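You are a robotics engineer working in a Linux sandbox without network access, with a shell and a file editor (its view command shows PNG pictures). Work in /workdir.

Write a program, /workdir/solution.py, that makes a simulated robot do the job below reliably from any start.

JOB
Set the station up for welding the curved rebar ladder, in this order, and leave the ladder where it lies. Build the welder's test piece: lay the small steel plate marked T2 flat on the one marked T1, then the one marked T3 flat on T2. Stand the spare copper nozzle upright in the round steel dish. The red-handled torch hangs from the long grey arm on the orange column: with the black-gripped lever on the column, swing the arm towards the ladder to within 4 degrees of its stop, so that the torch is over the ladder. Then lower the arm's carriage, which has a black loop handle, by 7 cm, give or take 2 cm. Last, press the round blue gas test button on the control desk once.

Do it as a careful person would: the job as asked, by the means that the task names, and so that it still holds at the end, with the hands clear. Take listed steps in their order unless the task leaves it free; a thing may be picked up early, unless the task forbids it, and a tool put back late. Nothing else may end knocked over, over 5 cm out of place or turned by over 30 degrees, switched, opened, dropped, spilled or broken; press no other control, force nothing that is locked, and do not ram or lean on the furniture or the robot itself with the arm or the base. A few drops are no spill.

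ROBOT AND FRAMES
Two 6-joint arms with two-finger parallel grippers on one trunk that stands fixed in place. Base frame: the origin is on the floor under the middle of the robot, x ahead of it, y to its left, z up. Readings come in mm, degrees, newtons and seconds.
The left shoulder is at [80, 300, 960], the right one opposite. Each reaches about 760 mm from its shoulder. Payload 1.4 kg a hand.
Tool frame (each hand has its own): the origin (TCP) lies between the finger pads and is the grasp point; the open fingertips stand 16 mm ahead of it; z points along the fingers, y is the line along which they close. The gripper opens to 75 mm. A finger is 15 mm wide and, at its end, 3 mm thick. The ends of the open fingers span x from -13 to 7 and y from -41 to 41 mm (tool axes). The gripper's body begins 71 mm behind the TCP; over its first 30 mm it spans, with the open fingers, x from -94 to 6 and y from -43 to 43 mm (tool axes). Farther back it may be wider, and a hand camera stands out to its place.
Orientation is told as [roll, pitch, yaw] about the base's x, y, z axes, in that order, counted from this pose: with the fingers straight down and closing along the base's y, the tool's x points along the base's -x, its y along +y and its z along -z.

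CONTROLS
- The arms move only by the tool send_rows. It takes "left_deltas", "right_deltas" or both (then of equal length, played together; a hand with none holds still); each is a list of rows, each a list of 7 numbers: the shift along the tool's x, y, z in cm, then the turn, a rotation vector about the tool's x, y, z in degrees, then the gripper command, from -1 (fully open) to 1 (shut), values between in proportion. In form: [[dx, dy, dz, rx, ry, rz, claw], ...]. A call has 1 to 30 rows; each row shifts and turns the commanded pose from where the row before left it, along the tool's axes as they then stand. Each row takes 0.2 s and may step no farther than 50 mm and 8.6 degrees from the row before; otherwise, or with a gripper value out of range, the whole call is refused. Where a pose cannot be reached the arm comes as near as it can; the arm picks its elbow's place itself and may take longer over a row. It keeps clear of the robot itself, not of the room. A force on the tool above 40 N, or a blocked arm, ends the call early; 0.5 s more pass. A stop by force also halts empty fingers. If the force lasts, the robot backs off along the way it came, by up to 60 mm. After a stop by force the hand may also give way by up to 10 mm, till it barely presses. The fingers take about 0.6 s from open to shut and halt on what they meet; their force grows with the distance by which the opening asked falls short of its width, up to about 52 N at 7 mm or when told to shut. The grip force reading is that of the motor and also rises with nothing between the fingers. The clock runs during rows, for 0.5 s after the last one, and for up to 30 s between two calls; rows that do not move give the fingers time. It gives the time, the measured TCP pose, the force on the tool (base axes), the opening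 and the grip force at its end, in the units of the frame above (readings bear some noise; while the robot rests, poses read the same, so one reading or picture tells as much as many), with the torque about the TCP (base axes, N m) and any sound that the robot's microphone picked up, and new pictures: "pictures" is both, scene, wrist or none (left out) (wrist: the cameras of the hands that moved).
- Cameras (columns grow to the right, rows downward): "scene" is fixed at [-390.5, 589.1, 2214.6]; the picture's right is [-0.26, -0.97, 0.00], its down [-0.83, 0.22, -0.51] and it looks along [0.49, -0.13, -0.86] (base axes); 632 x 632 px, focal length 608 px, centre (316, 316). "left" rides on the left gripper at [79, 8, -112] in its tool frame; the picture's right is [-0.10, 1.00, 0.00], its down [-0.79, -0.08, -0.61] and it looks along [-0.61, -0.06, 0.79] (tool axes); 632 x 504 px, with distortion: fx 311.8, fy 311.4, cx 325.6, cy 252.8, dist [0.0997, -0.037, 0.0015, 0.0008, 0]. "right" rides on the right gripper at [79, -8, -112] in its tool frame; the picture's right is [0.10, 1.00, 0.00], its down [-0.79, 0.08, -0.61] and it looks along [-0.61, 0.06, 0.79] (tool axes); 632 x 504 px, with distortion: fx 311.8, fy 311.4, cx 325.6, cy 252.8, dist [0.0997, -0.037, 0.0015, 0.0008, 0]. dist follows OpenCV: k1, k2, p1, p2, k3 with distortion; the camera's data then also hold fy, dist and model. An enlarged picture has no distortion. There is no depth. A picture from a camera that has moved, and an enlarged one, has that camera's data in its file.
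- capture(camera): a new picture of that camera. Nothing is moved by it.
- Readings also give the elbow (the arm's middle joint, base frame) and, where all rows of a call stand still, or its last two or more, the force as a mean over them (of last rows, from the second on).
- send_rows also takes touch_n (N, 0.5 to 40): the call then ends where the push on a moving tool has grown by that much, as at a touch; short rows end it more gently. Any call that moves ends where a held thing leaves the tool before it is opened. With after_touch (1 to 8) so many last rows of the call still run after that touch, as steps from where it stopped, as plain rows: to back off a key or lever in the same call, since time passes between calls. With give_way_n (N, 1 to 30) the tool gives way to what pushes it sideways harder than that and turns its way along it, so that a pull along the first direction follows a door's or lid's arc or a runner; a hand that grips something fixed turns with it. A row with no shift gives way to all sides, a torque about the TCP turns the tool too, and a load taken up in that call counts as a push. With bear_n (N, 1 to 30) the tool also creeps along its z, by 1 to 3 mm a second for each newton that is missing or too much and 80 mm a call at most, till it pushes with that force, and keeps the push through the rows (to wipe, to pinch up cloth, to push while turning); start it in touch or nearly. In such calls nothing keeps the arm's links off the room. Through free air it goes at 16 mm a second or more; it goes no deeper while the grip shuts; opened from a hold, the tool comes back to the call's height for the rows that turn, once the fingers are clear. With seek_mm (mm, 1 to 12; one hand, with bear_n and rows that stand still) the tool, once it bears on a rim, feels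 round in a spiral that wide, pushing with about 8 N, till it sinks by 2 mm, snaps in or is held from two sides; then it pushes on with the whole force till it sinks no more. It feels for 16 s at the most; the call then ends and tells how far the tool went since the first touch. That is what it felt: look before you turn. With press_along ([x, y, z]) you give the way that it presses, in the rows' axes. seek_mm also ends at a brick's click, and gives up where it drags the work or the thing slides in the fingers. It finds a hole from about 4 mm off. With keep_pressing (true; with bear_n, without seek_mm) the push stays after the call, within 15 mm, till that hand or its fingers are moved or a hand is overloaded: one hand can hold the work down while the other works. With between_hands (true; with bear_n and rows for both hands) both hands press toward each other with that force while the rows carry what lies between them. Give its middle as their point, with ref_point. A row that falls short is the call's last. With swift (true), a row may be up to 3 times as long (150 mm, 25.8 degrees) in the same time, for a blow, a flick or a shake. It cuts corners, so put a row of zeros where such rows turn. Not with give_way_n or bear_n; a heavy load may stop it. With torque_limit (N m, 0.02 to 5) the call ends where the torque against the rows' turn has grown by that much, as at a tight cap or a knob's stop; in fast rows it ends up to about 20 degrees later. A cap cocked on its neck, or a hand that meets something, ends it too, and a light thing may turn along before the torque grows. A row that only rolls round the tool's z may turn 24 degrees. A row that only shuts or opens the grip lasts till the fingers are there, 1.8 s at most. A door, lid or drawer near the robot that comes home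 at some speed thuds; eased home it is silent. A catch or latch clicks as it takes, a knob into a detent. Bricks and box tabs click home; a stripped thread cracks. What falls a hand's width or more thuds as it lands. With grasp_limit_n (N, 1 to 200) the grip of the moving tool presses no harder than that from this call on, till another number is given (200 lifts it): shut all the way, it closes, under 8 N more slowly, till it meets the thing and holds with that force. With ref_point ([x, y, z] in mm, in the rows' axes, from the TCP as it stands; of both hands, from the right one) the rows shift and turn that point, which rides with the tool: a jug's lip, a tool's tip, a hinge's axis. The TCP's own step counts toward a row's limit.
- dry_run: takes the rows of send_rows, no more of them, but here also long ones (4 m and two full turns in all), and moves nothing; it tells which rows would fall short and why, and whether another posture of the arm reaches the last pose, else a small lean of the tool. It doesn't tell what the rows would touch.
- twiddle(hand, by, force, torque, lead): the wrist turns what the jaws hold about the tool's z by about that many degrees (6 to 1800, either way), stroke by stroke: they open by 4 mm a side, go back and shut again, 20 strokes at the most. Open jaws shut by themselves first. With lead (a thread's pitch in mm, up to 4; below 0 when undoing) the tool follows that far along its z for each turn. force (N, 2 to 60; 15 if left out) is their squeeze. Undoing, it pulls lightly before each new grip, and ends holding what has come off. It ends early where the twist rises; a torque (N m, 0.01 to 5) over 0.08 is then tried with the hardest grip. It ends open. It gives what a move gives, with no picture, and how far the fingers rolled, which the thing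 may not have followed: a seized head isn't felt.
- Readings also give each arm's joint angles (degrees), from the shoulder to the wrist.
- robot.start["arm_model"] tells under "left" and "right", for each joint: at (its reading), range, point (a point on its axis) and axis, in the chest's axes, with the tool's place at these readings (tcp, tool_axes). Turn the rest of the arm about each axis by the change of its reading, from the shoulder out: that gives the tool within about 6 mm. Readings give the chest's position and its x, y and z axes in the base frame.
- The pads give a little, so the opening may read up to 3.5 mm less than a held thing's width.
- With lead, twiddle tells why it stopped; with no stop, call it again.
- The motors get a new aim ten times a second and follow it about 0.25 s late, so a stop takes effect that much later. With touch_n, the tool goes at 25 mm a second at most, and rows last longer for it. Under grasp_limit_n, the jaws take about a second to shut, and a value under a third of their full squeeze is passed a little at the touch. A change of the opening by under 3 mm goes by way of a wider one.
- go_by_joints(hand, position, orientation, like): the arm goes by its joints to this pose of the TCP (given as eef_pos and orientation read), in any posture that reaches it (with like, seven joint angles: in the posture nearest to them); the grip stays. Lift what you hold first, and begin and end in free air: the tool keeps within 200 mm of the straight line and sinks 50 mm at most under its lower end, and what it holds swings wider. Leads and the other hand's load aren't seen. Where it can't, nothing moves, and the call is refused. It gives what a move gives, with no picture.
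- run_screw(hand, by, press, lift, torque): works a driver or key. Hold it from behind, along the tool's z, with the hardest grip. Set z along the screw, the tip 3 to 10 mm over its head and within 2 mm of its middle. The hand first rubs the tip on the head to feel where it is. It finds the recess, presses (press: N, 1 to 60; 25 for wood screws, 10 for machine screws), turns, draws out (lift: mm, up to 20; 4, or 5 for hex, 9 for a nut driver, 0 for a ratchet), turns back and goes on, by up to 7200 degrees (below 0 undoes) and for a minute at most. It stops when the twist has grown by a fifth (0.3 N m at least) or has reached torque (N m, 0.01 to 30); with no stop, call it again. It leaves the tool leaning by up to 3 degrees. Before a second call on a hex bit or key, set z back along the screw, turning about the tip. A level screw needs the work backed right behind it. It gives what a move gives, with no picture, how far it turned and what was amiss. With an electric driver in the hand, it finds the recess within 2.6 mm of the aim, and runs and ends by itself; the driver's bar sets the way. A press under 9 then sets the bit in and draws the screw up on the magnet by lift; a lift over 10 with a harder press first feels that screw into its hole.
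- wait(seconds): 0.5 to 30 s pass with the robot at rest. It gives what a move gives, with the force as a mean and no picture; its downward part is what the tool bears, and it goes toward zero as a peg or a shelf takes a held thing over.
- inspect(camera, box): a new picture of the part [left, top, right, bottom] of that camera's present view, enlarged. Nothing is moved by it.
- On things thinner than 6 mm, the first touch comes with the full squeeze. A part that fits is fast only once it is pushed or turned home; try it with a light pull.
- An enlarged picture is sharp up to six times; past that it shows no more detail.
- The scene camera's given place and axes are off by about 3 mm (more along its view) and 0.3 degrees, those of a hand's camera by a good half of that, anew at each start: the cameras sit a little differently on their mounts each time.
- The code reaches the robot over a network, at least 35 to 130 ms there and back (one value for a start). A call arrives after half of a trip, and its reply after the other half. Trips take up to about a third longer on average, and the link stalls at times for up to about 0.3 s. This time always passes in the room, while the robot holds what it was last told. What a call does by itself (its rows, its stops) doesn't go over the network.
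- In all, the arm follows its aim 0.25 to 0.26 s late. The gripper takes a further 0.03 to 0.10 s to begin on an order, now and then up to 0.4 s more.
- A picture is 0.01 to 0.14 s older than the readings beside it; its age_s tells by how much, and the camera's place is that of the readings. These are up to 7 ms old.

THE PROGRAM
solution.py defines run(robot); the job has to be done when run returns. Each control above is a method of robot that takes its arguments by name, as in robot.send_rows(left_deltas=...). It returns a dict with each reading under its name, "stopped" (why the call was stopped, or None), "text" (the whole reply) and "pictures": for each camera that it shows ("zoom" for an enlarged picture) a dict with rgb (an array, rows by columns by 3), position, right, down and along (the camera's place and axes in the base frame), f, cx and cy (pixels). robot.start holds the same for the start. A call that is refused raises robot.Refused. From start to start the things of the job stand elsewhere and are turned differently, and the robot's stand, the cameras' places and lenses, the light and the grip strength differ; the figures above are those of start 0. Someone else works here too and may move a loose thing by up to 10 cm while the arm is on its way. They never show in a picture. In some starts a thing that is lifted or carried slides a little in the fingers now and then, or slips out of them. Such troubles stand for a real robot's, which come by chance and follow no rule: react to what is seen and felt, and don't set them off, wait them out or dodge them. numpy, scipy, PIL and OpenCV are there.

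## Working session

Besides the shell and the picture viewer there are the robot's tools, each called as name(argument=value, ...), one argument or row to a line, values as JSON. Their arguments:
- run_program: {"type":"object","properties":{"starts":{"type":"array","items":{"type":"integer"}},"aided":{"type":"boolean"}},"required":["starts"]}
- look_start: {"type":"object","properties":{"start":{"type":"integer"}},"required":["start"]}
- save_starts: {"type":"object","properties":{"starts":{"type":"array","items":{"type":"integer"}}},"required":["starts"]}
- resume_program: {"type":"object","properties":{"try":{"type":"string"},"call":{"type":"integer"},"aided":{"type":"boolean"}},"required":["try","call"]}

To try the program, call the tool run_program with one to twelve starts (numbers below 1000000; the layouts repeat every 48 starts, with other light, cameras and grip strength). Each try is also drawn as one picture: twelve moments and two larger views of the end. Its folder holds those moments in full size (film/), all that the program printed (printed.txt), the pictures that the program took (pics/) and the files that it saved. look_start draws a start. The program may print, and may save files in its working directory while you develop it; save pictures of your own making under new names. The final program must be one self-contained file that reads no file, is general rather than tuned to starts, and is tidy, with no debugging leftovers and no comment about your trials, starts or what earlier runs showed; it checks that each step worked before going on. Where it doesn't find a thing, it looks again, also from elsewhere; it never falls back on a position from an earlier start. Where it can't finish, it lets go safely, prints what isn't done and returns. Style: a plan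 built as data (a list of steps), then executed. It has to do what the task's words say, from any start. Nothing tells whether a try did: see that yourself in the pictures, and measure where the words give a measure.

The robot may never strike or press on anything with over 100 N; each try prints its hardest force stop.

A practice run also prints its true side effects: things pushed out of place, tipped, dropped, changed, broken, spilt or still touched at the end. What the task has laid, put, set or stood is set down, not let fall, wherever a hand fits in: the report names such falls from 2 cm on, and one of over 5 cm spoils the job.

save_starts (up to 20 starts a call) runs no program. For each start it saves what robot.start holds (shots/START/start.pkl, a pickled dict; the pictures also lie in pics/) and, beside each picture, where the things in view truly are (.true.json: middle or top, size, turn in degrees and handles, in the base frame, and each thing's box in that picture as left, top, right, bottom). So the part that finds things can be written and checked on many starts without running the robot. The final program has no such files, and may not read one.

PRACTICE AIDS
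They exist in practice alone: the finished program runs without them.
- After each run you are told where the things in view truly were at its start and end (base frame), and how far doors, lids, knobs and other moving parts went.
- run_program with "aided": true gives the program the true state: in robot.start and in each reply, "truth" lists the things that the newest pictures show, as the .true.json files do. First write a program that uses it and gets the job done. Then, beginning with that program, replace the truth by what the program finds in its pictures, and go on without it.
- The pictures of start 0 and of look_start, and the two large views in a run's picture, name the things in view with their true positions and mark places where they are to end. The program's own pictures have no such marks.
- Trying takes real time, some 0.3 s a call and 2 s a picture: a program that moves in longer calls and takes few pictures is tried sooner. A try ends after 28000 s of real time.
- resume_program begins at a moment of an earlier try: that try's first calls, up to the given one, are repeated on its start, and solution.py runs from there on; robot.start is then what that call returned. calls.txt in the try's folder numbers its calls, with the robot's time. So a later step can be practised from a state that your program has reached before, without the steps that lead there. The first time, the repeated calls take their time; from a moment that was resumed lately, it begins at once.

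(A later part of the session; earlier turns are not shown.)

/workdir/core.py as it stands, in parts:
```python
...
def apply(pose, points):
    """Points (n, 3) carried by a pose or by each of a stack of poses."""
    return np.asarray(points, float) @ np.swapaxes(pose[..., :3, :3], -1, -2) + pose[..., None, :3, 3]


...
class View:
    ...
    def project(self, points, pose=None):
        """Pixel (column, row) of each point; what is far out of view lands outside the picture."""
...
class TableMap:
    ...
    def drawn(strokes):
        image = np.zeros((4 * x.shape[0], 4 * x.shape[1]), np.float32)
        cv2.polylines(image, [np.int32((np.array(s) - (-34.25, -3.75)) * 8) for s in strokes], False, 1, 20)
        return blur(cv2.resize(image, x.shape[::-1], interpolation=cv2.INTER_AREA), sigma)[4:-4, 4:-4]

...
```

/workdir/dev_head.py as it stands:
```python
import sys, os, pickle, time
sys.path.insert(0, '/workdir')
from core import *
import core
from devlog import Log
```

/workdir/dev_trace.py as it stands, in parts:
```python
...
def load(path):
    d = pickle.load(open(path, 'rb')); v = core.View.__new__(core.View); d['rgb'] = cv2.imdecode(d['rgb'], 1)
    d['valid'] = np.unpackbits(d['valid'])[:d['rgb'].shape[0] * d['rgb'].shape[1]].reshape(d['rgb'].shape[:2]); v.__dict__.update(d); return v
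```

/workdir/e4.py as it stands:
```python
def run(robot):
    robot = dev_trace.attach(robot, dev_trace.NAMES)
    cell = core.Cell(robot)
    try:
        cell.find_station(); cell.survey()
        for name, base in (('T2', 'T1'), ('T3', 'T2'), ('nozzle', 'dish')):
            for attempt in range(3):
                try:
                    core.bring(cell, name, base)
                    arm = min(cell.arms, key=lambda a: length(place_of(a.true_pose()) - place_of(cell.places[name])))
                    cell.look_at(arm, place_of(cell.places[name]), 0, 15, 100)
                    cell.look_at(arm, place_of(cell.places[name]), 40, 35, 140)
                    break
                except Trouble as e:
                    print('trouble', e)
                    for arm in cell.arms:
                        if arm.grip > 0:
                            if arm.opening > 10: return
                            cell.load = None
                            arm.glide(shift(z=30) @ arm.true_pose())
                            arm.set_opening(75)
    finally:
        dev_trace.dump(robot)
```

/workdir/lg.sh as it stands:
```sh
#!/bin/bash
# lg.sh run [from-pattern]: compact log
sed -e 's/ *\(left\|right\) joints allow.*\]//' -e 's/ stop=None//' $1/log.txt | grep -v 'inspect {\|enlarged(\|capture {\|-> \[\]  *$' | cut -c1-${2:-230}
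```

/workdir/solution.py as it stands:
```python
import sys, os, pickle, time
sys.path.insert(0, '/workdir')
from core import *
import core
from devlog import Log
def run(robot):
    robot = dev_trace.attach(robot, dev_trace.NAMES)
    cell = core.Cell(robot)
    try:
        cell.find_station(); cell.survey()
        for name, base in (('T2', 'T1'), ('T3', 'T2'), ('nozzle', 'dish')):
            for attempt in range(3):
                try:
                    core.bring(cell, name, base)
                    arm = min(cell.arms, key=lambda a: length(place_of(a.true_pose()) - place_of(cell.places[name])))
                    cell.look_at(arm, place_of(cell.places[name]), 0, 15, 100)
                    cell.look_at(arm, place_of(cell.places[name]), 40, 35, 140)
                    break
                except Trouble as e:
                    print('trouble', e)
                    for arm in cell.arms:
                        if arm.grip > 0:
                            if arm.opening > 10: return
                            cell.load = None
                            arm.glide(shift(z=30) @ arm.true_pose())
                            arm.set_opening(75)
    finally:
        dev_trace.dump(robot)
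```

run_program(
  starts=[3,4],
  aided=true,
)

```text
start 3: the program crashed; ended at 0 s after 0 calls; force stops 0; side effects: none; picture: runs/014_start3/film.png
truly, at the start (base frame, mm): steel test coupon middle [495.0, 304.0, 905.0], turned -137.0 degrees; steel test coupon middle [389.0, 84.0, 905.0], turned 46.0 degrees; steel test coupon middle [486.0, -59.0, 905.0], turned 54.0 degrees; copper gas nozzle middle [587.0, -384.0, 936.0], turned -117.0 degrees; steel parts dish middle [611.0, -218.0, 921.0], turned 38.0 degrees; torch swing lever middle [273.0, 952.0, 1192.0], turned to 25.0 degrees (shut 0.0, open 32.0); torch lift carriage middle [279.0, 909.0, 1257.0], slid to 90.0 (shut -8.0, open 100.0); gas test button middle [18.0, 725.0, 930.0], slid to -0.0 (shut 0.0, open 5.0); curved rebar ladder middle [1295.0, -295.0, 913.0], turned 180.0 degrees; wire brush middle [605.0, 460.0, 920.0], turned -87.0 degrees; spanner middle [665.0, 390.0, 904.0], turned -96.0 degrees; ribbed cross bar middle [595.0, 27.0, 904.0], turned -88.0 degrees; ribbed cross bar middle [625.0, 39.0, 904.0], turned -89.0 degrees; ribbed cross bar middle [655.0, 51.0, 904.0], turned -91.0 degrees
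truly, at the end (base frame, mm): steel test coupon middle [495.0, 304.0, 905.0], turned -137.0 degrees; steel test coupon middle [389.0, 84.0, 905.0], turned 46.0 degrees; steel test coupon middle [486.0, -59.0, 905.0], turned 54.0 degrees; copper gas nozzle middle [587.0, -384.0, 936.0], turned -117.0 degrees; steel parts dish middle [611.0, -218.0, 921.0], turned 38.0 degrees; torch swing lever middle [273.0, 952.0, 1192.0], turned to 25.0 degrees (shut 0.0, open 32.0); torch lift carriage middle [279.0, 909.0, 1257.0], slid to 90.0 (shut -8.0, open 100.0); gas test button middle [18.0, 725.0, 930.0], slid to -0.0 (shut 0.0, open 5.0); curved rebar ladder middle [1295.0, -295.0, 913.0], turned 180.0 degrees; wire brush middle [605.0, 460.0, 920.0], turned -87.0 degrees; spanner middle [665.0, 390.0, 904.0], turned -96.0 degrees; ribbed cross bar middle [595.0, 27.0, 904.0], turned -88.0 degrees; ribbed cross bar middle [625.0, 39.0, 904.0], turned -89.0 degrees; ribbed cross bar middle [655.0, 51.0, 904.0], turned -91.0 degrees
truly, parts that move: torch swing lever turns from 0 (shut) to 32 (open) degrees: 25 at the start, 25 to 25 on the way, 25 at the end; torch lift carriage slides from -8 (shut) to 100 (open) mm: 90 at the start, 90 to 90 on the way, 90 at the end; gas test button slides from 0 (shut) to 5 (open) mm: -0 at the start, -0 to -0 on the way, -0 at the end
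Traceback (most recent call last):
  File "solution.py", line 7, in run
    robot = dev_trace.attach(robot, dev_trace.NAMES)
            ^^^^^^^^^
NameError: name 'dev_trace' is not defined

start 4: the program crashed; ended at 0 s after 0 calls; force stops 0; side effects: none; picture: runs/014_start4/film.png
truly, at the start (base frame, mm): steel test coupon middle [603.0, -9.0, 905.0], turned -129.0 degrees; steel test coupon middle [633.0, -184.0, 905.0], turned -52.0 degrees; steel test coupon middle [547.0, -163.0, 905.0], turned -74.0 degrees; copper gas nozzle middle [711.0, -454.0, 936.0], turned -15.0 degrees; steel parts dish middle [579.0, -365.0, 921.0], turned 173.0 degrees; torch swing lever middle [423.0, 902.0, 1192.0], turned to 25.0 degrees (shut 0.0, open 32.0); torch lift carriage middle [429.0, 859.0, 1257.0], slid to 90.0 (shut -8.0, open 100.0); gas test button middle [168.0, 675.0, 930.0], slid to -0.0 (shut 0.0, open 5.0); curved rebar ladder middle [1445.0, -345.0, 913.0], turned 180.0 degrees; ribbed cross bar middle [745.0, -195.0, 904.0], turned -88.0 degrees; wire brush middle [755.0, 410.0, 920.0], turned -87.0 degrees; ribbed cross bar middle [775.0, -183.0, 904.0], turned -89.0 degrees; weld button middle [260.0, 675.0, 930.0], slid to -0.0 (shut 0.0, open 5.0); spanner middle [815.0, 340.0, 904.0], turned -96.0 degrees; ribbed cross bar middle [805.0, -171.0, 904.0], turned -91.0 degrees
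truly, at the end (base frame, mm): steel test coupon middle [603.0, -9.0, 905.0], turned -129.0 degrees; steel test coupon middle [633.0, -184.0, 905.0], turned -52.0 degrees; steel test coupon middle [547.0, -163.0, 905.0], turned -74.0 degrees; copper gas nozzle middle [711.0, -454.0, 936.0], turned -15.0 degrees; steel parts dish middle [579.0, -365.0, 921.0], turned 173.0 degrees; torch swing lever middle [423.0, 902.0, 1192.0], turned to 25.0 degrees (shut 0.0, open 32.0); torch lift carriage middle [429.0, 859.0, 1257.0], slid to 90.0 (shut -8.0, open 100.0); gas test button middle [168.0, 675.0, 930.0], slid to -0.0 (shut 0.0, open 5.0); curved rebar ladder middle [1445.0, -345.0, 913.0], turned 180.0 degrees; ribbed cross bar middle [745.0, -195.0, 904.0], turned -88.0 degrees; wire brush middle [755.0, 410.0, 920.0], turned -87.0 degrees; ribbed cross bar middle [775.0, -183.0, 904.0], turned -89.0 degrees; weld button middle [260.0, 675.0, 930.0], slid to -0.0 (shut 0.0, open 5.0); spanner middle [815.0, 340.0, 904.0], turned -96.0 degrees; ribbed cross bar middle [805.0, -171.0, 904.0], turned -91.0 degrees
truly, parts that move: torch swing lever turns from 0 (shut) to 32 (open) degrees: 25 at the start, 25 to 25 on the way, 25 at the end; torch lift carriage slides from -8 (shut) to 100 (open) mm: 90 at the start, 90 to 90 on the way, 90 at the end; gas test button slides from 0 (shut) to 5 (open) mm: -0 at the start, -0 to -0 on the way, -0 at the end; weld button slides from 0 (shut) to 5 (open) mm: -0 at the start, -0 to -0 on the way, -0 at the end
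Traceback (most recent call last):
  File "solution.py", line 7, in run
    robot = dev_trace.attach(robot, dev_trace.NAMES)
            ^^^^^^^^^
NameError: name 'dev_trace' is not defined
```

```bash
cd /workdir && python3 -c "import pyflakes" 2>&1; echo "import dev_trace" >> dev_head.py
cat > lint.py <<'E'
"""Undefined and unused global names of a module."""
import ast, sys, builtins, symtable
src = open(sys.argv[1]).read()
top = symtable.symtable(src, 'm', 'exec')
defined = {s.get_name() for s in top.get_symbols() if s.is_assigned() or s.is_imported() or s.is_namespace()}
if 'from core import *' in src:
    import core; defined |= set(dir(core))
used = set()
def walk(t):
    for s in t.get_symbols():
        if s.is_referenced() and (s.is_global() or t is top): used.add(s.get_name())
        if t is not top and t.get_type() == 'function' and s.is_local() and not s.is_referenced() and not s.is_parameter() and s.get_name() != '_' and '-u' in sys.argv:
            if not any(s.get_name() in [x.get_name() for x in c.get_symbols()] for c in t.get_children()): print('unused local', t.get_name(), s.get_name())
    for c in t.get_children(): walk(c)
walk(top)
bad = used - defined - set(dir(builtins))
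if bad: print('UNDEFINED', bad)
if '-u' in sys.argv:
    print('unused', defined - used - {'run'})
    tree = ast.parse(src); attrs = {n.attr for n in ast.walk(tree) if isinstance(n, ast.Attribute) and isinstance(n.ctx, ast.Load)}
    print('unused methods', [f.name for c in tree.body if isinstance(c, ast.ClassDef) for f in c.body if isinstance(f, ast.FunctionDef) and f.name not in attrs and f.name != '__init__'])
E
cat > mk.sh <<'E'
#!/bin/bash
# mk.sh file: development build
cd /workdir; cat src/[a-y]_*.py > core.py; cat dev_head.py "$@" > solution.py; python3 -c "import core"; python3 lint.py core.py; python3 lint.py solution.py
E
./mk.sh e4.py; grep -h -i "click" runs/01[01]*/log.txt | head -3 | cut -c1-300; grep -h -A14 "^cmd 6" runs/010_start9/log.txt | cut -c1-140 | head -40;  python3 - <<'E'
import json,glob
for s in (0,1,2,5,9,13,22,30):
    for f in glob.glob(f'shots/{s}/**/*scene*.true.json',recursive=True):
        d=json.load(open(f)); d=d if isinstance(d,list) else d.get('things',d)
        print(s,[(t['name'][:12],t.get('now')) for t in d if 'torch' in t['name']])
E
```

```text
Traceback (most recent call last):
  File "<string>", line 1, in <module>
    import pyflakes
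ModuleNotFoundError: No module named 'pyflakes'
#92 t=133.5 left rows=1 pos=[215.1, 640.1, 956.1] F=[1.5, 3.2, 4.9] w=0.2 g=42.6 stop=None  left joints allow a turn about the tool's z of: [120.0, -120.0] | heard: click
0 [('torch swing ', 25.0), ('torch lift c', 90.0)]
1 [('torch swing ', 25.0), ('torch lift c', 90.0)]
2 [('torch swing ', 25.0), ('torch lift c', 90.0)]
5 [('torch swing ', 25.0), ('torch lift c', 90.0)]
9 [('torch swing ', 25.0), ('torch lift c', 90.0)]
13 [('torch swing ', 25.0), ('torch lift c', 90.0)]
22 [('torch swing ', 25.0), ('torch lift c', 90.0)]
30 [('torch swing ', 25.0), ('torch lift c', 90.0)]
```

run_program(
  starts=[3,4],
  aided=true,
)

```text
start 3: the program crashed; ended at 178 s after 96 calls; force stops 0; side effects: nozzle is still touched; picture: runs/015_start3/film.png
truly, at the start (base frame, mm): steel test coupon middle [495.0, 304.0, 905.0], turned -137.0 degrees; steel test coupon middle [389.0, 84.0, 905.0], turned 46.0 degrees; steel test coupon middle [486.0, -59.0, 905.0], turned 54.0 degrees; copper gas nozzle middle [587.0, -384.0, 936.0], turned -117.0 degrees; steel parts dish middle [611.0, -218.0, 921.0], turned 38.0 degrees; torch swing lever middle [273.0, 952.0, 1192.0], turned to 25.0 degrees (shut 0.0, open 32.0); torch lift carriage middle [279.0, 909.0, 1257.0], slid to 90.0 (shut -8.0, open 100.0); gas test button middle [18.0, 725.0, 930.0], slid to -0.0 (shut 0.0, open 5.0); curved rebar ladder middle [1295.0, -295.0, 913.0], turned 180.0 degrees; wire brush middle [605.0, 460.0, 920.0], turned -87.0 degrees; spanner middle [665.0, 390.0, 904.0], turned -96.0 degrees; ribbed cross bar middle [595.0, 27.0, 904.0], turned -88.0 degrees; ribbed cross bar middle [625.0, 39.0, 904.0], turned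 -89.0 degrees; ribbed cross bar middle [655.0, 51.0, 904.0], turned -91.0 degrees
truly, at the end (base frame, mm): steel test coupon middle [390.0, 83.0, 915.0], turned -133.0 degrees; steel test coupon middle [389.0, 84.0, 905.0], turned 46.0 degrees; steel test coupon middle [389.0, 88.0, 925.0], turned 47.0 degrees; copper gas nozzle middle [581.0, -382.0, 986.0], turned -122.0 degrees; steel parts dish middle [611.0, -218.0, 921.0], turned 38.0 degrees; torch swing lever middle [273.0, 952.0, 1192.0], turned to 25.0 degrees (shut 0.0, open 32.0); torch lift carriage middle [279.0, 909.0, 1257.0], slid to 90.0 (shut -8.0, open 100.0); gas test button middle [18.0, 725.0, 930.0], slid to -0.0 (shut 0.0, open 5.0); curved rebar ladder middle [1295.0, -295.0, 913.0], turned 180.0 degrees; weld button middle [110.0, 725.0, 930.0], slid to -0.0 (shut 0.0, open 5.0); wire brush middle [605.0, 460.0, 920.0], turned -87.0 degrees; pusher valve knob middle [110.0, 815.0, 938.0], turned to 0.0 degrees (shut 0.0, open 76.0); spanner middle [665.0, 390.0, 904.0], turned -96.0 degrees; ribbed cross bar middle [595.0, 27.0, 904.0], turned -88.0 degrees; ribbed cross bar middle [625.0, 39.0, 904.0], turned -89.0 degrees; clamp valve knob middle [18.0, 815.0, 938.0], turned to 0.0 degrees (shut 0.0, open 76.0)
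truly, parts that move: torch swing lever turns from 0 (shut) to 32 (open) degrees: 25 at the start, 25 to 25 on the way, 25 at the end; torch lift carriage slides from -8 (shut) to 100 (open) mm: 90 at the start, 90 to 90 on the way, 90 at the end; gas test button slides from 0 (shut) to 5 (open) mm: -0 at the start, -0 to -0 on the way, -0 at the end; weld button slides from 0 (shut) to 5 (open) mm: -0 at the start, -0 to -0 on the way, -0 at the end; pusher valve knob turns from 0 (shut) to 76 (open) degrees: 0 at the start, 0 to 0 on the way, 0 at the end; clamp valve knob turns from 0 (shut) to 76 (open) degrees: 0 at the start, 0 to 0 on the way, 0 at the end; near outer centring finger slides from 0 (shut) to 170 (open) mm: 0 at the start, 0 to 0 on the way, 0 at the end
 = _umath_linalg.det(a, signature=signature)
Traceback (most recent call last):
  File "solution.py", line 15, in run
    core.bring(cell, name, base)
    ~~~~~~~~~~^^^^^^^^^^^^^^^^^^
  File "/workdir/dev_trace.py", line 31, in w
    try: r = fn(*a, **k)
             ~~^^^^^^^^^
  File "/workdir/core.py", line 1293, in bring
    carry(cell, goal)
    ~~~~~^^^^^^^^^^^^
  File "/workdir/dev_trace.py", line 31, in w
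    try: r = fn(*a, **k)
             ~~^^^^^^^^^
  File "/workdir/core.py", line 1249, in carry
    cell.go(arm, arm.joints_for(hovering(name, goal @ inverse(held), True)), without=[name], load=apply(held, body_of(name)))
    ~~~~~~~^^^^^^^^^^^^^^^^^^^^^^^^^^^^^^^^^^^^^^^^^^^^^^^^^^^^^^^^^^^^^^^^^^^^^^^^^^^^^^^^^^^^^^^^^^^^^^^^^^^^^^^^^^^^^^^^^^
  File "/workdir/core.py", line 975, in go
    way = self.surroundings(arm, **around).route(goal, 25 if arm.calibrated else 60)
  File "/workdir/core.py", line 901, in route
    if self.clearance(self.leg(start, goal)).min() >= min(room, least + 1):
                      ~~~~~~~~^^^^^^^^^^^^^
  File "/workdir/core.py", line 874, in leg
    return self.arm.joints_for(np.array(between(*self.arm.true_links(np.array([start, end]))[-1], 15)))
                                        ~~~~~~~^^^^^^^^^^^^^^^^^^^^^^^^^^^^^^^^^^^^^^^^^^^^^^^^^^^^^^
  File "/workdir/core.py", line 472, in between
    swing = to_vector(inverse(start) @ end)[3:]
            ~~~~~~~~~^^^^^^^^^^^^^^^^^^^^^^
  File "/workdir/core.py", line 51, in to_vector
    return np.r_[pose[:3, 3], Rotation.from_matrix(pose[:3, :3]).as_rotvec(degrees=True)]
                              ~~~~~~~~~~~~~~~~~~~~^^^^^^^^^^^^^^
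  File "scipy/spatial/transform/_rotation.pyx", line 1159, in scipy.spatial.transform._rotation.Rotation.from_matrix
numpy.linalg.LinAlgError: SVD did not converge

start 4: the program crashed; ended at 97 s after 66 calls; force stops 0; side effects: coupon is still touched; picture: runs/015_start4/film.png
truly, at the start (base frame, mm): steel test coupon middle [603.0, -9.0, 905.0], turned -129.0 degrees; steel test coupon middle [633.0, -184.0, 905.0], turned -52.0 degrees; steel test coupon middle [547.0, -163.0, 905.0], turned -74.0 degrees; copper gas nozzle middle [711.0, -454.0, 936.0], turned -15.0 degrees; steel parts dish middle [579.0, -365.0, 921.0], turned 173.0 degrees; torch swing lever middle [423.0, 902.0, 1192.0], turned to 25.0 degrees (shut 0.0, open 32.0); torch lift carriage middle [429.0, 859.0, 1257.0], slid to 90.0 (shut -8.0, open 100.0); gas test button middle [168.0, 675.0, 930.0], slid to -0.0 (shut 0.0, open 5.0); curved rebar ladder middle [1445.0, -345.0, 913.0], turned 180.0 degrees; ribbed cross bar middle [745.0, -195.0, 904.0], turned -88.0 degrees; wire brush middle [755.0, 410.0, 920.0], turned -87.0 degrees; ribbed cross bar middle [775.0, -183.0, 904.0], turned -89.0 degrees; weld button middle [260.0, 675.0, 930.0], slid to -0.0 (shut 0.0, open 5.0); spanner middle [815.0, 340.0, 904.0], turned -96.0 degrees; ribbed cross bar middle [805.0, -171.0, 904.0], turned -91.0 degrees
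truly, at the end (base frame, mm): steel test coupon middle [634.0, -183.0, 915.0], turned 148.0 degrees; steel test coupon middle [633.0, -184.0, 905.0], turned -52.0 degrees; steel test coupon middle [543.0, -162.0, 935.0], turned -74.0 degrees; copper gas nozzle middle [711.0, -454.0, 936.0], turned -15.0 degrees; steel parts dish middle [579.0, -365.0, 921.0], turned 173.0 degrees; torch swing lever middle [423.0, 902.0, 1192.0], turned to 25.0 degrees (shut 0.0, open 32.0); torch lift carriage middle [429.0, 859.0, 1257.0], slid to 90.0 (shut -8.0, open 100.0); gas test button middle [168.0, 675.0, 930.0], slid to -0.0 (shut 0.0, open 5.0); curved rebar ladder middle [1445.0, -345.0, 913.0], turned 180.0 degrees; ribbed cross bar middle [745.0, -195.0, 904.0], turned -88.0 degrees; weld button middle [260.0, 675.0, 930.0], slid to -0.0 (shut 0.0, open 5.0); ribbed cross bar middle [775.0, -183.0, 904.0], turned -89.0 degrees; ribbed cross bar middle [805.0, -171.0, 904.0], turned -91.0 degrees; pusher valve knob middle [260.0, 765.0, 938.0], turned to 0.0 degrees (shut 0.0, open 76.0)
truly, parts that move: torch swing lever turns from 0 (shut) to 32 (open) degrees: 25 at the start, 25 to 25 on the way, 25 at the end; torch lift carriage slides from -8 (shut) to 100 (open) mm: 90 at the start, 90 to 90 on the way, 90 at the end; gas test button slides from 0 (shut) to 5 (open) mm: -0 at the start, -0 to -0 on the way, -0 at the end; weld button slides from 0 (shut) to 5 (open) mm: -0 at the start, -0 to -0 on the way, -0 at the end; pusher valve knob turns from 0 (shut) to 76 (open) degrees: 0 at the start, 0 to 0 on the way, 0 at the end; near outer centring finger slides from 0 (shut) to 170 (open) mm: 0 at the start, 0 to 0 on the way, 0 at the end
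 = _umath_linalg.det(a, signature=signature)
Traceback (most recent call last):
  File "solution.py", line 15, in run
    core.bring(cell, name, base)
    ~~~~~~~~~~^^^^^^^^^^^^^^^^^^
  File "/workdir/dev_trace.py", line 31, in w
    try: r = fn(*a, **k)
             ~~^^^^^^^^^
  File "/workdir/core.py", line 1293, in bring
    carry(cell, goal)
    ~~~~~^^^^^^^^^^^^
  File "/workdir/dev_trace.py", line 31, in w
    try: r = fn(*a, **k)
             ~~^^^^^^^^^
  File "/workdir/core.py", line 1249, in carry
    cell.go(arm, arm.joints_for(hovering(name, goal @ inverse(held), True)), without=[name], load=apply(held, body_of(name)))
    ~~~~~~~^^^^^^^^^^^^^^^^^^^^^^^^^^^^^^^^^^^^^^^^^^^^^^^^^^^^^^^^^^^^^^^^^^^^^^^^^^^^^^^^^^^^^^^^^^^^^^^^^^^^^^^^^^^^^^^^^^
  File "/workdir/core.py", line 975, in go
    way = self.surroundings(arm, **around).route(goal, 25 if arm.calibrated else 60)
  File "/workdir/core.py", line 901, in route
    if self.clearance(self.leg(start, goal)).min() >= min(room, least + 1):
                      ~~~~~~~~^^^^^^^^^^^^^
  File "/workdir/core.py", line 874, in leg
    return self.arm.joints_for(np.array(between(*self.arm.true_links(np.array([start, end]))[-1], 15)))
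                                        ~~~~~~~^^^^^^^^^^^^^^^^^^^^^^^^^^^^^^^^^^^^^^^^^^^^^^^^^^^^^^
  File "/workdir/core.py", line 472, in between
    swing = to_vector(inverse(start) @ end)[3:]
            ~~~~~~~~~^^^^^^^^^^^^^^^^^^^^^^
  File "/workdir/core.py", line 51, in to_vector
    return np.r_[pose[:3, 3], Rotation.from_matrix(pose[:3, :3]).as_rotvec(degrees=True)]
                              ~~~~~~~~~~~~~~~~~~~~^^^^^^^^^^^^^^
  File "scipy/spatial/transform/_rotation.pyx", line 1159, in scipy.spatial.transform._rotation.Rotation.from_matrix
numpy.linalg.LinAlgError: SVD did not converge
```

```bash
cd /workdir && ./lg.sh runs/015_start3 170 | sed -n '/^ pick( T2.*{/,$p' | grep -v "park(\|view(\|locate(.*True" | sed -n '10,95p'
```

```text
#22 t=50.7 left rows=2 pos=[495.1, 301.5, 921.5] F=[3.8, -1.0, 3.0] w=65.9 g=0.1
  glide(left <491.5 307.3 918.2 y-137 t160.0> pace=8) -> None off[-0.4,-0.6,-0.5] 
  settle(left 1.50 ) -> None [0.8,-0.2,0.2,0.2,0.2,0.3] calls=0 
#23 t=51.8 left rows=2 pos=[494.3, 302.0, 920.3] F=[-2.6, -0.6, 0.8] w=44.5 g=54.9
#24 t=53.4 left rows=5 pos=[488.8, 299.2, 942.8] F=[-3.5, 0.6, -4.6] w=44.5 g=55.1
  glide(left <491.5 307.3 928.2 y-137 t160.0> <490.1 305.9 949.9 y-137 t160.0> pace=8) -> None off[-5.0,-1.4,-10.5] 
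#25 t=54.1 left rows=1 pos=[492.5, 302.3, 949.4] F=[-1.6, 0.0, -4.6] w=44.5 g=55.1
#26 t=54.9 left rows=1 pos=[494.2, 300.2, 955.2] F=[-0.5, 0.9, -4.5] w=44.5 g=55.5
  settle(left 3 ) -> None [-0.6,-0.7,-1.3,0.2,0.0,0.0] calls=2 
    fit view27 <492.0 307.0 932.9 y43 t0.2> -> Fit(<494.7 308.3 932.8 y43 t1.6> sup=0.98 shown=0.60) moved [2.9,-0.9,-0.1,-0.7,-1.1,-0.3]
  check_hold( view27 ) -> <1.7 -0.7 19.1 y180 t161.4>  
 } pick -> <1.7 -0.7 19.1 y180 t161.4>  
 best_goal( left T2 arr(180, 4, 4) arr(180,) <-1.3 0.0 18.9 y180 t160.0> 66.00 ) -> <385.1 91.0 910.0 y46 t0.0>  
 carry( <385.1 91.0 910.0 y46 t0.0> ) {
#28 t=59.0 left rows=17 pos=[379.1, 71.1, 971.1] F=[-6.1, 5.8, -6.0] w=44.5 g=54.3
#29 t=59.7 left rows=1 pos=[379.2, 73.4, 965.0] F=[2.0, -2.2, 1.2] w=44.5 g=55.3
  settle(left 2.50 ) -> None [-1.4,0.1,-0.5,-0.1,-0.0,-0.2] calls=1 
 } carry -> None  
   fit view30 <384.6 90.5 942.6 y46 t0.0> -> Fit(<384.1 90.3 943.0 y47 t0.4> sup=0.80 shown=0.59) moved [-0.6,0.2,0.4,0.3,0.2,0.3]
 check_hold( view30 ) -> <2.1 -0.5 18.6 y180 t161.1>  
  fit view30 <385.1 91.0 900.0 y46 t0.0> -> Fit(<387.8 91.7 900.0 y47 t0.0> sup=0.83 shown=0.46) moved [2.3,-1.5,0.0,0.0,0.0,1.1]
 set_down( <387.8 91.7 910.0 y47 t0.0> 66.00 ) {
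#31 t=61.1 left rows=3 pos=[384.7, 73.3, 943.0] F=[-2.8, 0.6, -1.3] w=44.5 g=55.1
  glide(left <384.8 89.0 937.3 y-133 t161.1> pace=8) -> None off[1.7,-1.2,1.9] 
#32 t=61.9 left rows=1 pos=[382.8, 74.8, 938.3] F=[3.0, -2.3, -1.6] w=44.5 g=55.1
#33 t=62.6 left rows=1 pos=[381.6, 76.0, 939.2] F=[-4.3, 3.1, -5.8] w=44.5 g=54.8
#34 t=63.4 left rows=1 pos=[384.9, 73.2, 944.3] F=[1.8, -1.6, -3.6] w=44.5 g=54.7
#35 t=64.2 left rows=1 pos=[383.0, 75.1, 939.7] F=[-1.1, 0.6, -3.1] w=44.5 g=55.5
#36 t=65.0 left rows=1 pos=[381.3, 74.4, 941.8] F=[-5.4, 4.5, -4.9] w=44.5 g=54.7
#37 t=65.7 left rows=1 pos=[384.6, 74.2, 941.8] F=[-1.6, 0.6, -2.5] w=44.5 g=54.9
  settle(left 1.20 ) -> None [-1.0,-1.4,-0.4,0.3,-0.1,-0.3] calls=6 
#38 t=67.1 left rows=4 pos=[384.7, 73.7, 931.2] F=[3.0, -3.2, 2.2] w=44.5 g=55.1
  glide(left <384.8 89.0 923.3 y-133 t161.1> pace=4) -> None off[1.6,-0.7,4.1] 
#39 t=67.9 left rows=1 pos=[385.0, 73.9, 931.9] F=[-1.1, -1.5, -3.0] w=44.5 g=54.3
#40 t=69.0 left rows=2 pos=[386.2, 75.1, 932.4] F=[-0.8, 0.5, -2.7] w=65.5 g=0.1
#41 t=70.8 left rows=6 pos=[381.9, 70.4, 978.7] F=[-2.4, 2.5, -3.0] w=65.5 g=0.1
  glide(left <384.8 89.0 942.3 y-133 t161.1> <381.3 85.2 969.4 y-133 t161.1> pace=8) -> None off[2.7,-0.7,5.3] 
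 } set_down -> None  
} bring -> None  [17s]
#42 t=77.6 left rows=30 pos=[368.8, 90.2, 1003.3] F=[2.1, -1.1, -0.5] w=65.5 g=0.0
#43 t=78.7 left rows=3 pos=[371.1, 90.8, 1007.1] F=[0.3, -1.0, -1.5] w=65.5 g=0.0
look_at( left [387.8,91.7,910.0] 0 15 100 ) -> view44  
#45 t=84.5 left rows=22 pos=[300.4, 66.0, 1047.2] F=[2.5, -3.7, 3.0] w=65.5 g=0.0
look_at( left [387.8,91.7,910.0] 40 35 140 ) -> view46  
bring( T3 T2 ) {
 plan_move( T3 T2 ) -> Move(1 right open=66.0 lean=20 at=[-9.0, 0.0, 2.0] spot=None)  [6s]
 find( T2 right ) {
#47 t=98.2 left rows=30 pos=[354.0, 431.2, 1064.3] F=[-2.6, -1.2, -3.9] w=65.5 g=0.1
#48 t=100.1 left rows=7 pos=[306.0, 507.4, 1072.4] F=[-1.9, -2.2, -3.0] w=65.5 g=0.0
#49 t=106.9 right rows=30 pos=[415.2, -68.4, 1056.1] F=[-2.7, -2.9, -2.0] w=74.8 g=0.0
#50 t=108.9 right rows=7 pos=[345.9, 42.4, 1047.8] F=[3.1, 3.0, 2.5] w=74.8 g=0.0
  look_at( right [387.8,91.7,910.0] 0 25 140 ) -> view51  
  take_note( view51 [T2] [387.8,91.7,910.0] 150 ) -> [T3 T2] T3<482.1 -51.3 900.0 y55 t0.0> T2<385.9 89.2 910.0 y48 t0.0> 
 } find -> right  
 find( T3 right ) {
#52 t=113.0 right rows=8 pos=[431.0, -82.4, 1043.1] F=[8.3, 5.4, 4.6] w=74.8 g=0.1
  look_at( right [482.1,-51.3,900.0] 0 25 140 ) -> view53  
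  take_note( view53 [T3] [482.1,-51.3,900.0] 150 ) -> [T3 T2] T3<482.6 -51.5 900.0 y54 t0.0> T2<389.1 101.0 900.0 y48 t0.0> 
 } find -> right  
 plan_move( T3 T2 ) -> Move(0 right open=66.0 lean=20 at=[-2.0, 0.0, 2.0] spot=None)  [7s]
 pick( T3 Move(0 right open=66.0 lean=20 at=[-2.0, 0.0, 2.0] spot=None) ) {
#54 t=121.9 right rows=2 pos=[431.2, -82.4, 1042.9] F=[1.6, 1.5, 0.1] w=66.1 g=0.0
#55 t=124.5 right rows=10 pos=[482.3, -58.6, 969.3] F=[-1.5, 0.1, 0.4] w=66.1 g=0.1
#56 t=125.3 right rows=1 pos=[483.3, -60.4, 965.0] F=[-9.0, -4.1, -3.2] w=66.1 g=0.0
  settle(right 2.50 ) -> None [0.7,-0.7,0.4,0.0,0.3,0.0] calls=1 
   fit view57 <482.6 -51.5 900.0 y54 t0.0> -> Fit(<484.4 -49.8 897.2 y55 t0.0> sup=0.78 shown=1.00) moved [2.4,-0.5,-2.8,0.0,0.0,0.1]
#58 t=126.5 right rows=3 pos=[488.9, -54.0, 934.2] F=[2.1, 1.3, 2.5] w=66.1 g=0.1
  glide(right <483.6 -50.9 929.1 y-125 t160.0> ) -> None off[1.0,-0.8,-0.6] 
#59 t=127.3 right rows=1 pos=[488.1, -53.2, 934.5] F=[4.1, 1.9, 0.6] w=66.1 g=0.0
  settle(right 0.70 ) -> None [0.0,-0.1,0.3,-0.3,-0.0,0.1] calls=1 
#60 t=128.2 right rows=2 pos=[487.8, -53.0, 922.5] F=[0.1, -0.5, 2.2] w=66.1 g=0.1
  glide(right <483.6 -50.9 916.1 y-125 t160.0> pace=8) -> None off[-0.1,0.1,0.7] 
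  settle(right 1.50 ) -> None [-0.3,0.1,-0.7,-0.2,0.2,0.1] calls=0 
#61 t=129.4 right rows=2 pos=[487.8, -53.3, 922.6] F=[-0.2, -1.0, 0.6] w=44.7 g=54.5
#62 t=130.9 right rows=5 pos=[483.0, -57.7, 947.8] F=[-6.7, -3.9, -5.1] w=44.7 g=55.1
  glide(right <483.6 -50.9 926.1 y-125 t160.0> <482.4 -52.6 947.7 y-125 t160.0> pace=8) -> None off[-3.8,-2.8,-5.2] 
#63 t=131.7 right rows=1 pos=[487.1, -53.8, 949.0] F=[1.4, -0.7, -3.6] w=44.7 g=54.8
#64 t=132.5 right rows=1 pos=[484.4, -56.7, 948.3] F=[-3.9, -1.1, -4.9] w=44.7 g=55.0
#65 t=133.2 right rows=1 pos=[488.5, -53.7, 951.4] F=[-6.5, -3.2, -7.3] w=44.7 g=55.3
#66 t=134.0 right rows=1 pos=[486.5, -55.2, 953.6] F=[1.1, -0.2, -5.6] w=44.7 g=54.9
  settle(right 3 ) -> None [0.2,0.0,-0.3,0.2,0.3,-0.1] calls=4 
    fit view67 <483.2 -51.9 928.2 y55 t0.5> -> Fit(<484.3 -49.1 927.7 y55 t0.6> sup=0.72 shown=0.59) moved [3.0,0.8,-0.5,0.7,-0.7,0.7]
  check_hold( view67 ) -> <2.8 0.6 20.4 y179 t160.8>  
 } pick -> <2.8 0.6 20.4 y179 t160.8>  
 best_goal( right T3 arr(180, 4, 4) arr(180,) <-1.3 0.0 18.9 y180 t160.0> 66.00 ) -> <389.1 101.0 910.0 y48 t0.0>  
 carry( <389.1 101.0 910.0 y48 t0.0> ) {
```

```bash
cd /workdir && ./lg.sh runs/015_start3 170 | grep -v "park(\|view(\|locate(.*True\|^#" | tail -32; echo; ./lg.sh runs/015_start4 170 | grep -v "park(\|view(\|locate(.*True\|^#" | tail -52 | grep -v "glide\|settle"
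```

```text
  settle(right 1.20 ) -> None [0.5,0.9,-0.5,-0.0,0.2,0.1] calls=1 
  glide(right <387.9 94.9 924.8 y-132 t160.6> pace=4) -> None off[-1.4,0.1,13.9] 
  glide(right <387.9 94.9 943.8 y-132 t160.6> <384.3 91.1 970.9 y-132 t160.6> pace=8) -> None off[2.1,2.1,8.1] 
 } set_down -> None  
} bring -> None  [16s]
look_at( right [390.0,97.9,910.0] 0 15 100 ) -> view78  
look_at( right [390.0,97.9,910.0] 40 35 140 ) -> view80  
bring( nozzle dish ) {
 plan_move( nozzle dish ) -> Move(6 right open=60 lean=40 at=[2.0, -0.0, 38.0] spot=None)  
 find( dish right ) {
  look_at( right [607.6,-208.3,900.0] 0 25 140 ) -> view82  
  take_note( view82 [dish] [607.6,-208.3,900.0] 150 ) -> [dish] dish<606.9 -208.6 900.0 y0 t0.0> 
 } find -> right  
 find( nozzle right ) {
  look_at( right [584.4,-372.7,900.0] 0 25 140 ) -> view84  
  take_note( view84 [nozzle] [584.4,-372.7,900.0] 150 ) -> [nozzle] nozzle<584.9 -373.0 900.0 y0 t0.0> 
 } find -> right  
 plan_move( nozzle dish ) -> Move(6 right open=60 lean=40 at=[2.0, -0.0, 38.0] spot=None)  
 pick( nozzle Move(6 right open=60 lean=40 at=[2.0, -0.0, 38.0] spot=None) ) {
  settle(right 2.50 ) -> None [-0.1,0.2,0.9,-0.3,-0.0,0.1] calls=1 
   fit view88 <584.9 -373.0 900.0 y0 t0.0> -> Fit(<593.2 -371.1 894.7 y0 t0.0> sup=0.97 shown=1.00) moved [8.2,1.9,-5.3,0.0,0.0,0.0]
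  glide(right <590.1 -370.6 949.4 y170 t140.0> pace=8) -> None off[-1.4,1.0,3.5] 
  settle(right 1.50 ) -> None [0.8,0.4,0.7,-0.2,0.0,-0.1] calls=3 
  glide(right <590.1 -370.6 959.4 y170 t140.0> <582.5 -369.2 998.6 y170 t140.0> pace=8) -> None off[-1.5,1.4,-6.7] 
  settle(right 3 ) -> None [-1.2,-1.7,-1.0,0.1,-0.1,0.1] calls=1 
    fit view96 <585.7 -372.0 946.5 y-0 t0.1> -> Fit(<584.1 -371.1 948.1 y-44 t2.0> sup=1.00 shown=0.53) moved [-1.7,0.9,1.6,0.1,-1.9,-43.2]
  check_hold( view96 ) -> <32.4 0.1 40.9 y-140 t141.8>  
 } pick -> <32.4 0.1 40.9 y-140 t141.8>  
 best_goal( right nozzle arr(612, 4, 4) arr(612,) <-3.1 0.5 54.8 y170 t140.0> 60 ) -> <606.9 -208.6 914.0 y20 t0.0>  
 carry( <606.9 -208.6 914.0 y20 t0.0> ) {
 carry( <606.9 -208.6 914.0 y20 t0.0> ) RAISED LinAlgError('SVD did not converge')
bring( nozzle dish ) RAISED LinAlgError('SVD did not converge')

    fit view31 <601.6 -13.5 927.3 y52 t0.4> -> Fit(<579.3 -0.3 930.2 y92 t15.2> sup=0.29 shown=0.76) moved [-3.4,25.6,3.0,15.8,0.0,40.7]
  check_hold( view31 ) -> <8.9 0.4 15.2 y179 t136.1>  
 } pick -> <8.9 0.4 15.2 y179 t136.1>  
 best_goal( right T2 arr(180, 4, 4) arr(180,) <-4.3 0.0 17.9 y180 t136.0> 66.00 ) -> <629.9 -184.4 910.0 y-31 t0.0>  
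 carry( <629.9 -184.4 910.0 y-31 t0.0> ) {
 } carry -> None  
   fit view35 <626.3 -180.2 941.3 y-31 t0.2> -> Fit(<631.4 -166.7 946.3 y-7 t11.1> sup=0.56 shown=0.61) moved [-2.6,14.2,5.0,10.5,-3.7,24.5]
 check_hold( view35 ) -> <8.9 0.4 15.2 y179 t136.1>  
  fit view35 <629.9 -184.4 900.0 y129 t0.0> -> Fit(<632.4 -185.2 900.0 y129 t0.0> sup=0.81 shown=0.80) moved [-2.1,-1.4,0.0,0.0,0.0,-0.1]
 set_down( <632.4 -185.2 910.0 y-31 t0.0> 66.00 ) {
 } set_down -> None  
} bring -> None  [7s]
look_at( right [632.4,-185.2,910.0] 0 15 100 ) -> view48  
look_at( right [632.4,-185.2,910.0] 40 35 140 ) -> view50  
bring( T3 T2 ) {
 plan_move( T3 T2 ) -> Move(14 right open=75.0 lean=40 at=[-0.0, -1.0, 2.0] spot=None)  
 find( T2 right ) {
  look_at( right [632.4,-185.2,910.0] 0 25 140 ) -> view52  
  take_note( view52 [T2] [632.4,-185.2,910.0] 150 ) -> [T2] T2<630.8 -184.2 910.0 y148 t0.0> 
 } find -> right  
 find( T3 right ) {
  look_at( right [545.4,-164.5,900.0] 0 25 140 ) -> view54  
  take_note( view54 [T3] [545.4,-164.5,900.0] 150 ) -> [T2 T3] T2<642.2 -181.6 900.0 y149 t0.0> T3<544.8 -164.0 900.0 y106 t0.0> 
 } find -> right  
 plan_move( T3 T2 ) -> Move(14 right open=75.0 lean=40 at=[-0.0, -1.0, 2.0] spot=None)  
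 pick( T3 Move(14 right open=75.0 lean=40 at=[-0.0, -1.0, 2.0] spot=None) ) {
   fit view59 <544.8 -164.0 900.0 y106 t0.0> -> Fit(<546.8 -161.4 897.4 y106 t0.0> sup=0.99 shown=1.00) moved [1.9,-2.6,-2.6,0.0,0.0,-0.3]
    fit view66 <543.2 -162.2 927.9 y106 t0.3> -> Fit(<546.2 -170.6 930.9 y100 t7.2> sup=0.73 shown=0.75) moved [-8.9,-0.6,3.1,-6.4,2.7,-5.3]
  check_hold( view66 ) -> <6.5 -9.3 14.6 y93 t146.2>  
 } pick -> <6.5 -9.3 14.6 y93 t146.2>  
 best_goal( right T3 arr(180, 4, 4) arr(180,) <0.0 3.8 18.3 y90 t140.0> 75.00 ) -> <642.2 -181.6 910.0 y119 t0.0>  
 carry( <642.2 -181.6 910.0 y119 t0.0> ) {
 carry( <642.2 -181.6 910.0 y119 t0.0> ) RAISED LinAlgError('SVD did not converge')
bring( T3 T2 ) RAISED LinAlgError('SVD did not converge')
```

```bash
cd /workdir && cat > sv.py <<'E'
"""sv.py run n1 n2 ...: montage of saved views with their fits drawn."""
import sys, cv2, numpy as np, core, dev_trace
run = sys.argv[1]; ims = []
for n in sys.argv[2:]:
    v = dev_trace.load(f'{run}/views/{n}.pkl'); im = v.rgb.copy()
    edge = cv2.morphologyEx(v.valid, cv2.MORPH_GRADIENT, np.ones((2, 2))) > 0; im[edge] = (0, 120, 255)
    for samples, before, after in getattr(v, 'fits', []):
        for pose, c in ((before, (255, 255, 0)), (after, (255, 0, 0))):
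            for p in v.project(core.apply(pose, samples[:, :3])):
                if 0 <= p[0] < im.shape[1] - 1 and 0 <= p[1] < im.shape[0] - 1: im[int(round(p[1])), int(round(p[0]))] = c
    im = cv2.resize(im, (632, 504)) if im.shape[:2] != (504, 632) else im
    cv2.putText(im, n, (5, 20), 0, 0.7, (255, 255, 0), 2); ims.append(im)
while len(ims) % 2: ims.append(np.zeros_like(ims[0]))
cv2.imwrite('v/m.png', np.vstack([np.hstack(ims[i:i + 2]) for i in range(0, len(ims), 2)])[..., ::-1])
E
ls runs/015_start3/views | tr '\n' ' '; python3 sv.py runs/015_start3 27 30 57 44
```

```text
10.pkl 11.pkl 12.pkl 14.pkl 16.pkl 19.pkl 27.pkl 3.pkl 30.pkl 4.pkl 44.pkl 46.pkl 5.pkl 51.pkl 53.pkl 57.pkl 6.pkl 67.pkl 7.pkl 70.pkl 78.pkl 8.pkl 80.pkl 82.pkl 84.pkl 88.pkl 9.pkl 96.pkl 
```

```bash
cd /workdir && python3 sv.py runs/015_start4 31 35 59 66 && cp v/m.png v/m2.png && python3 sv.py runs/015_start3 27 30 88 96
```

```text
(no output)
```

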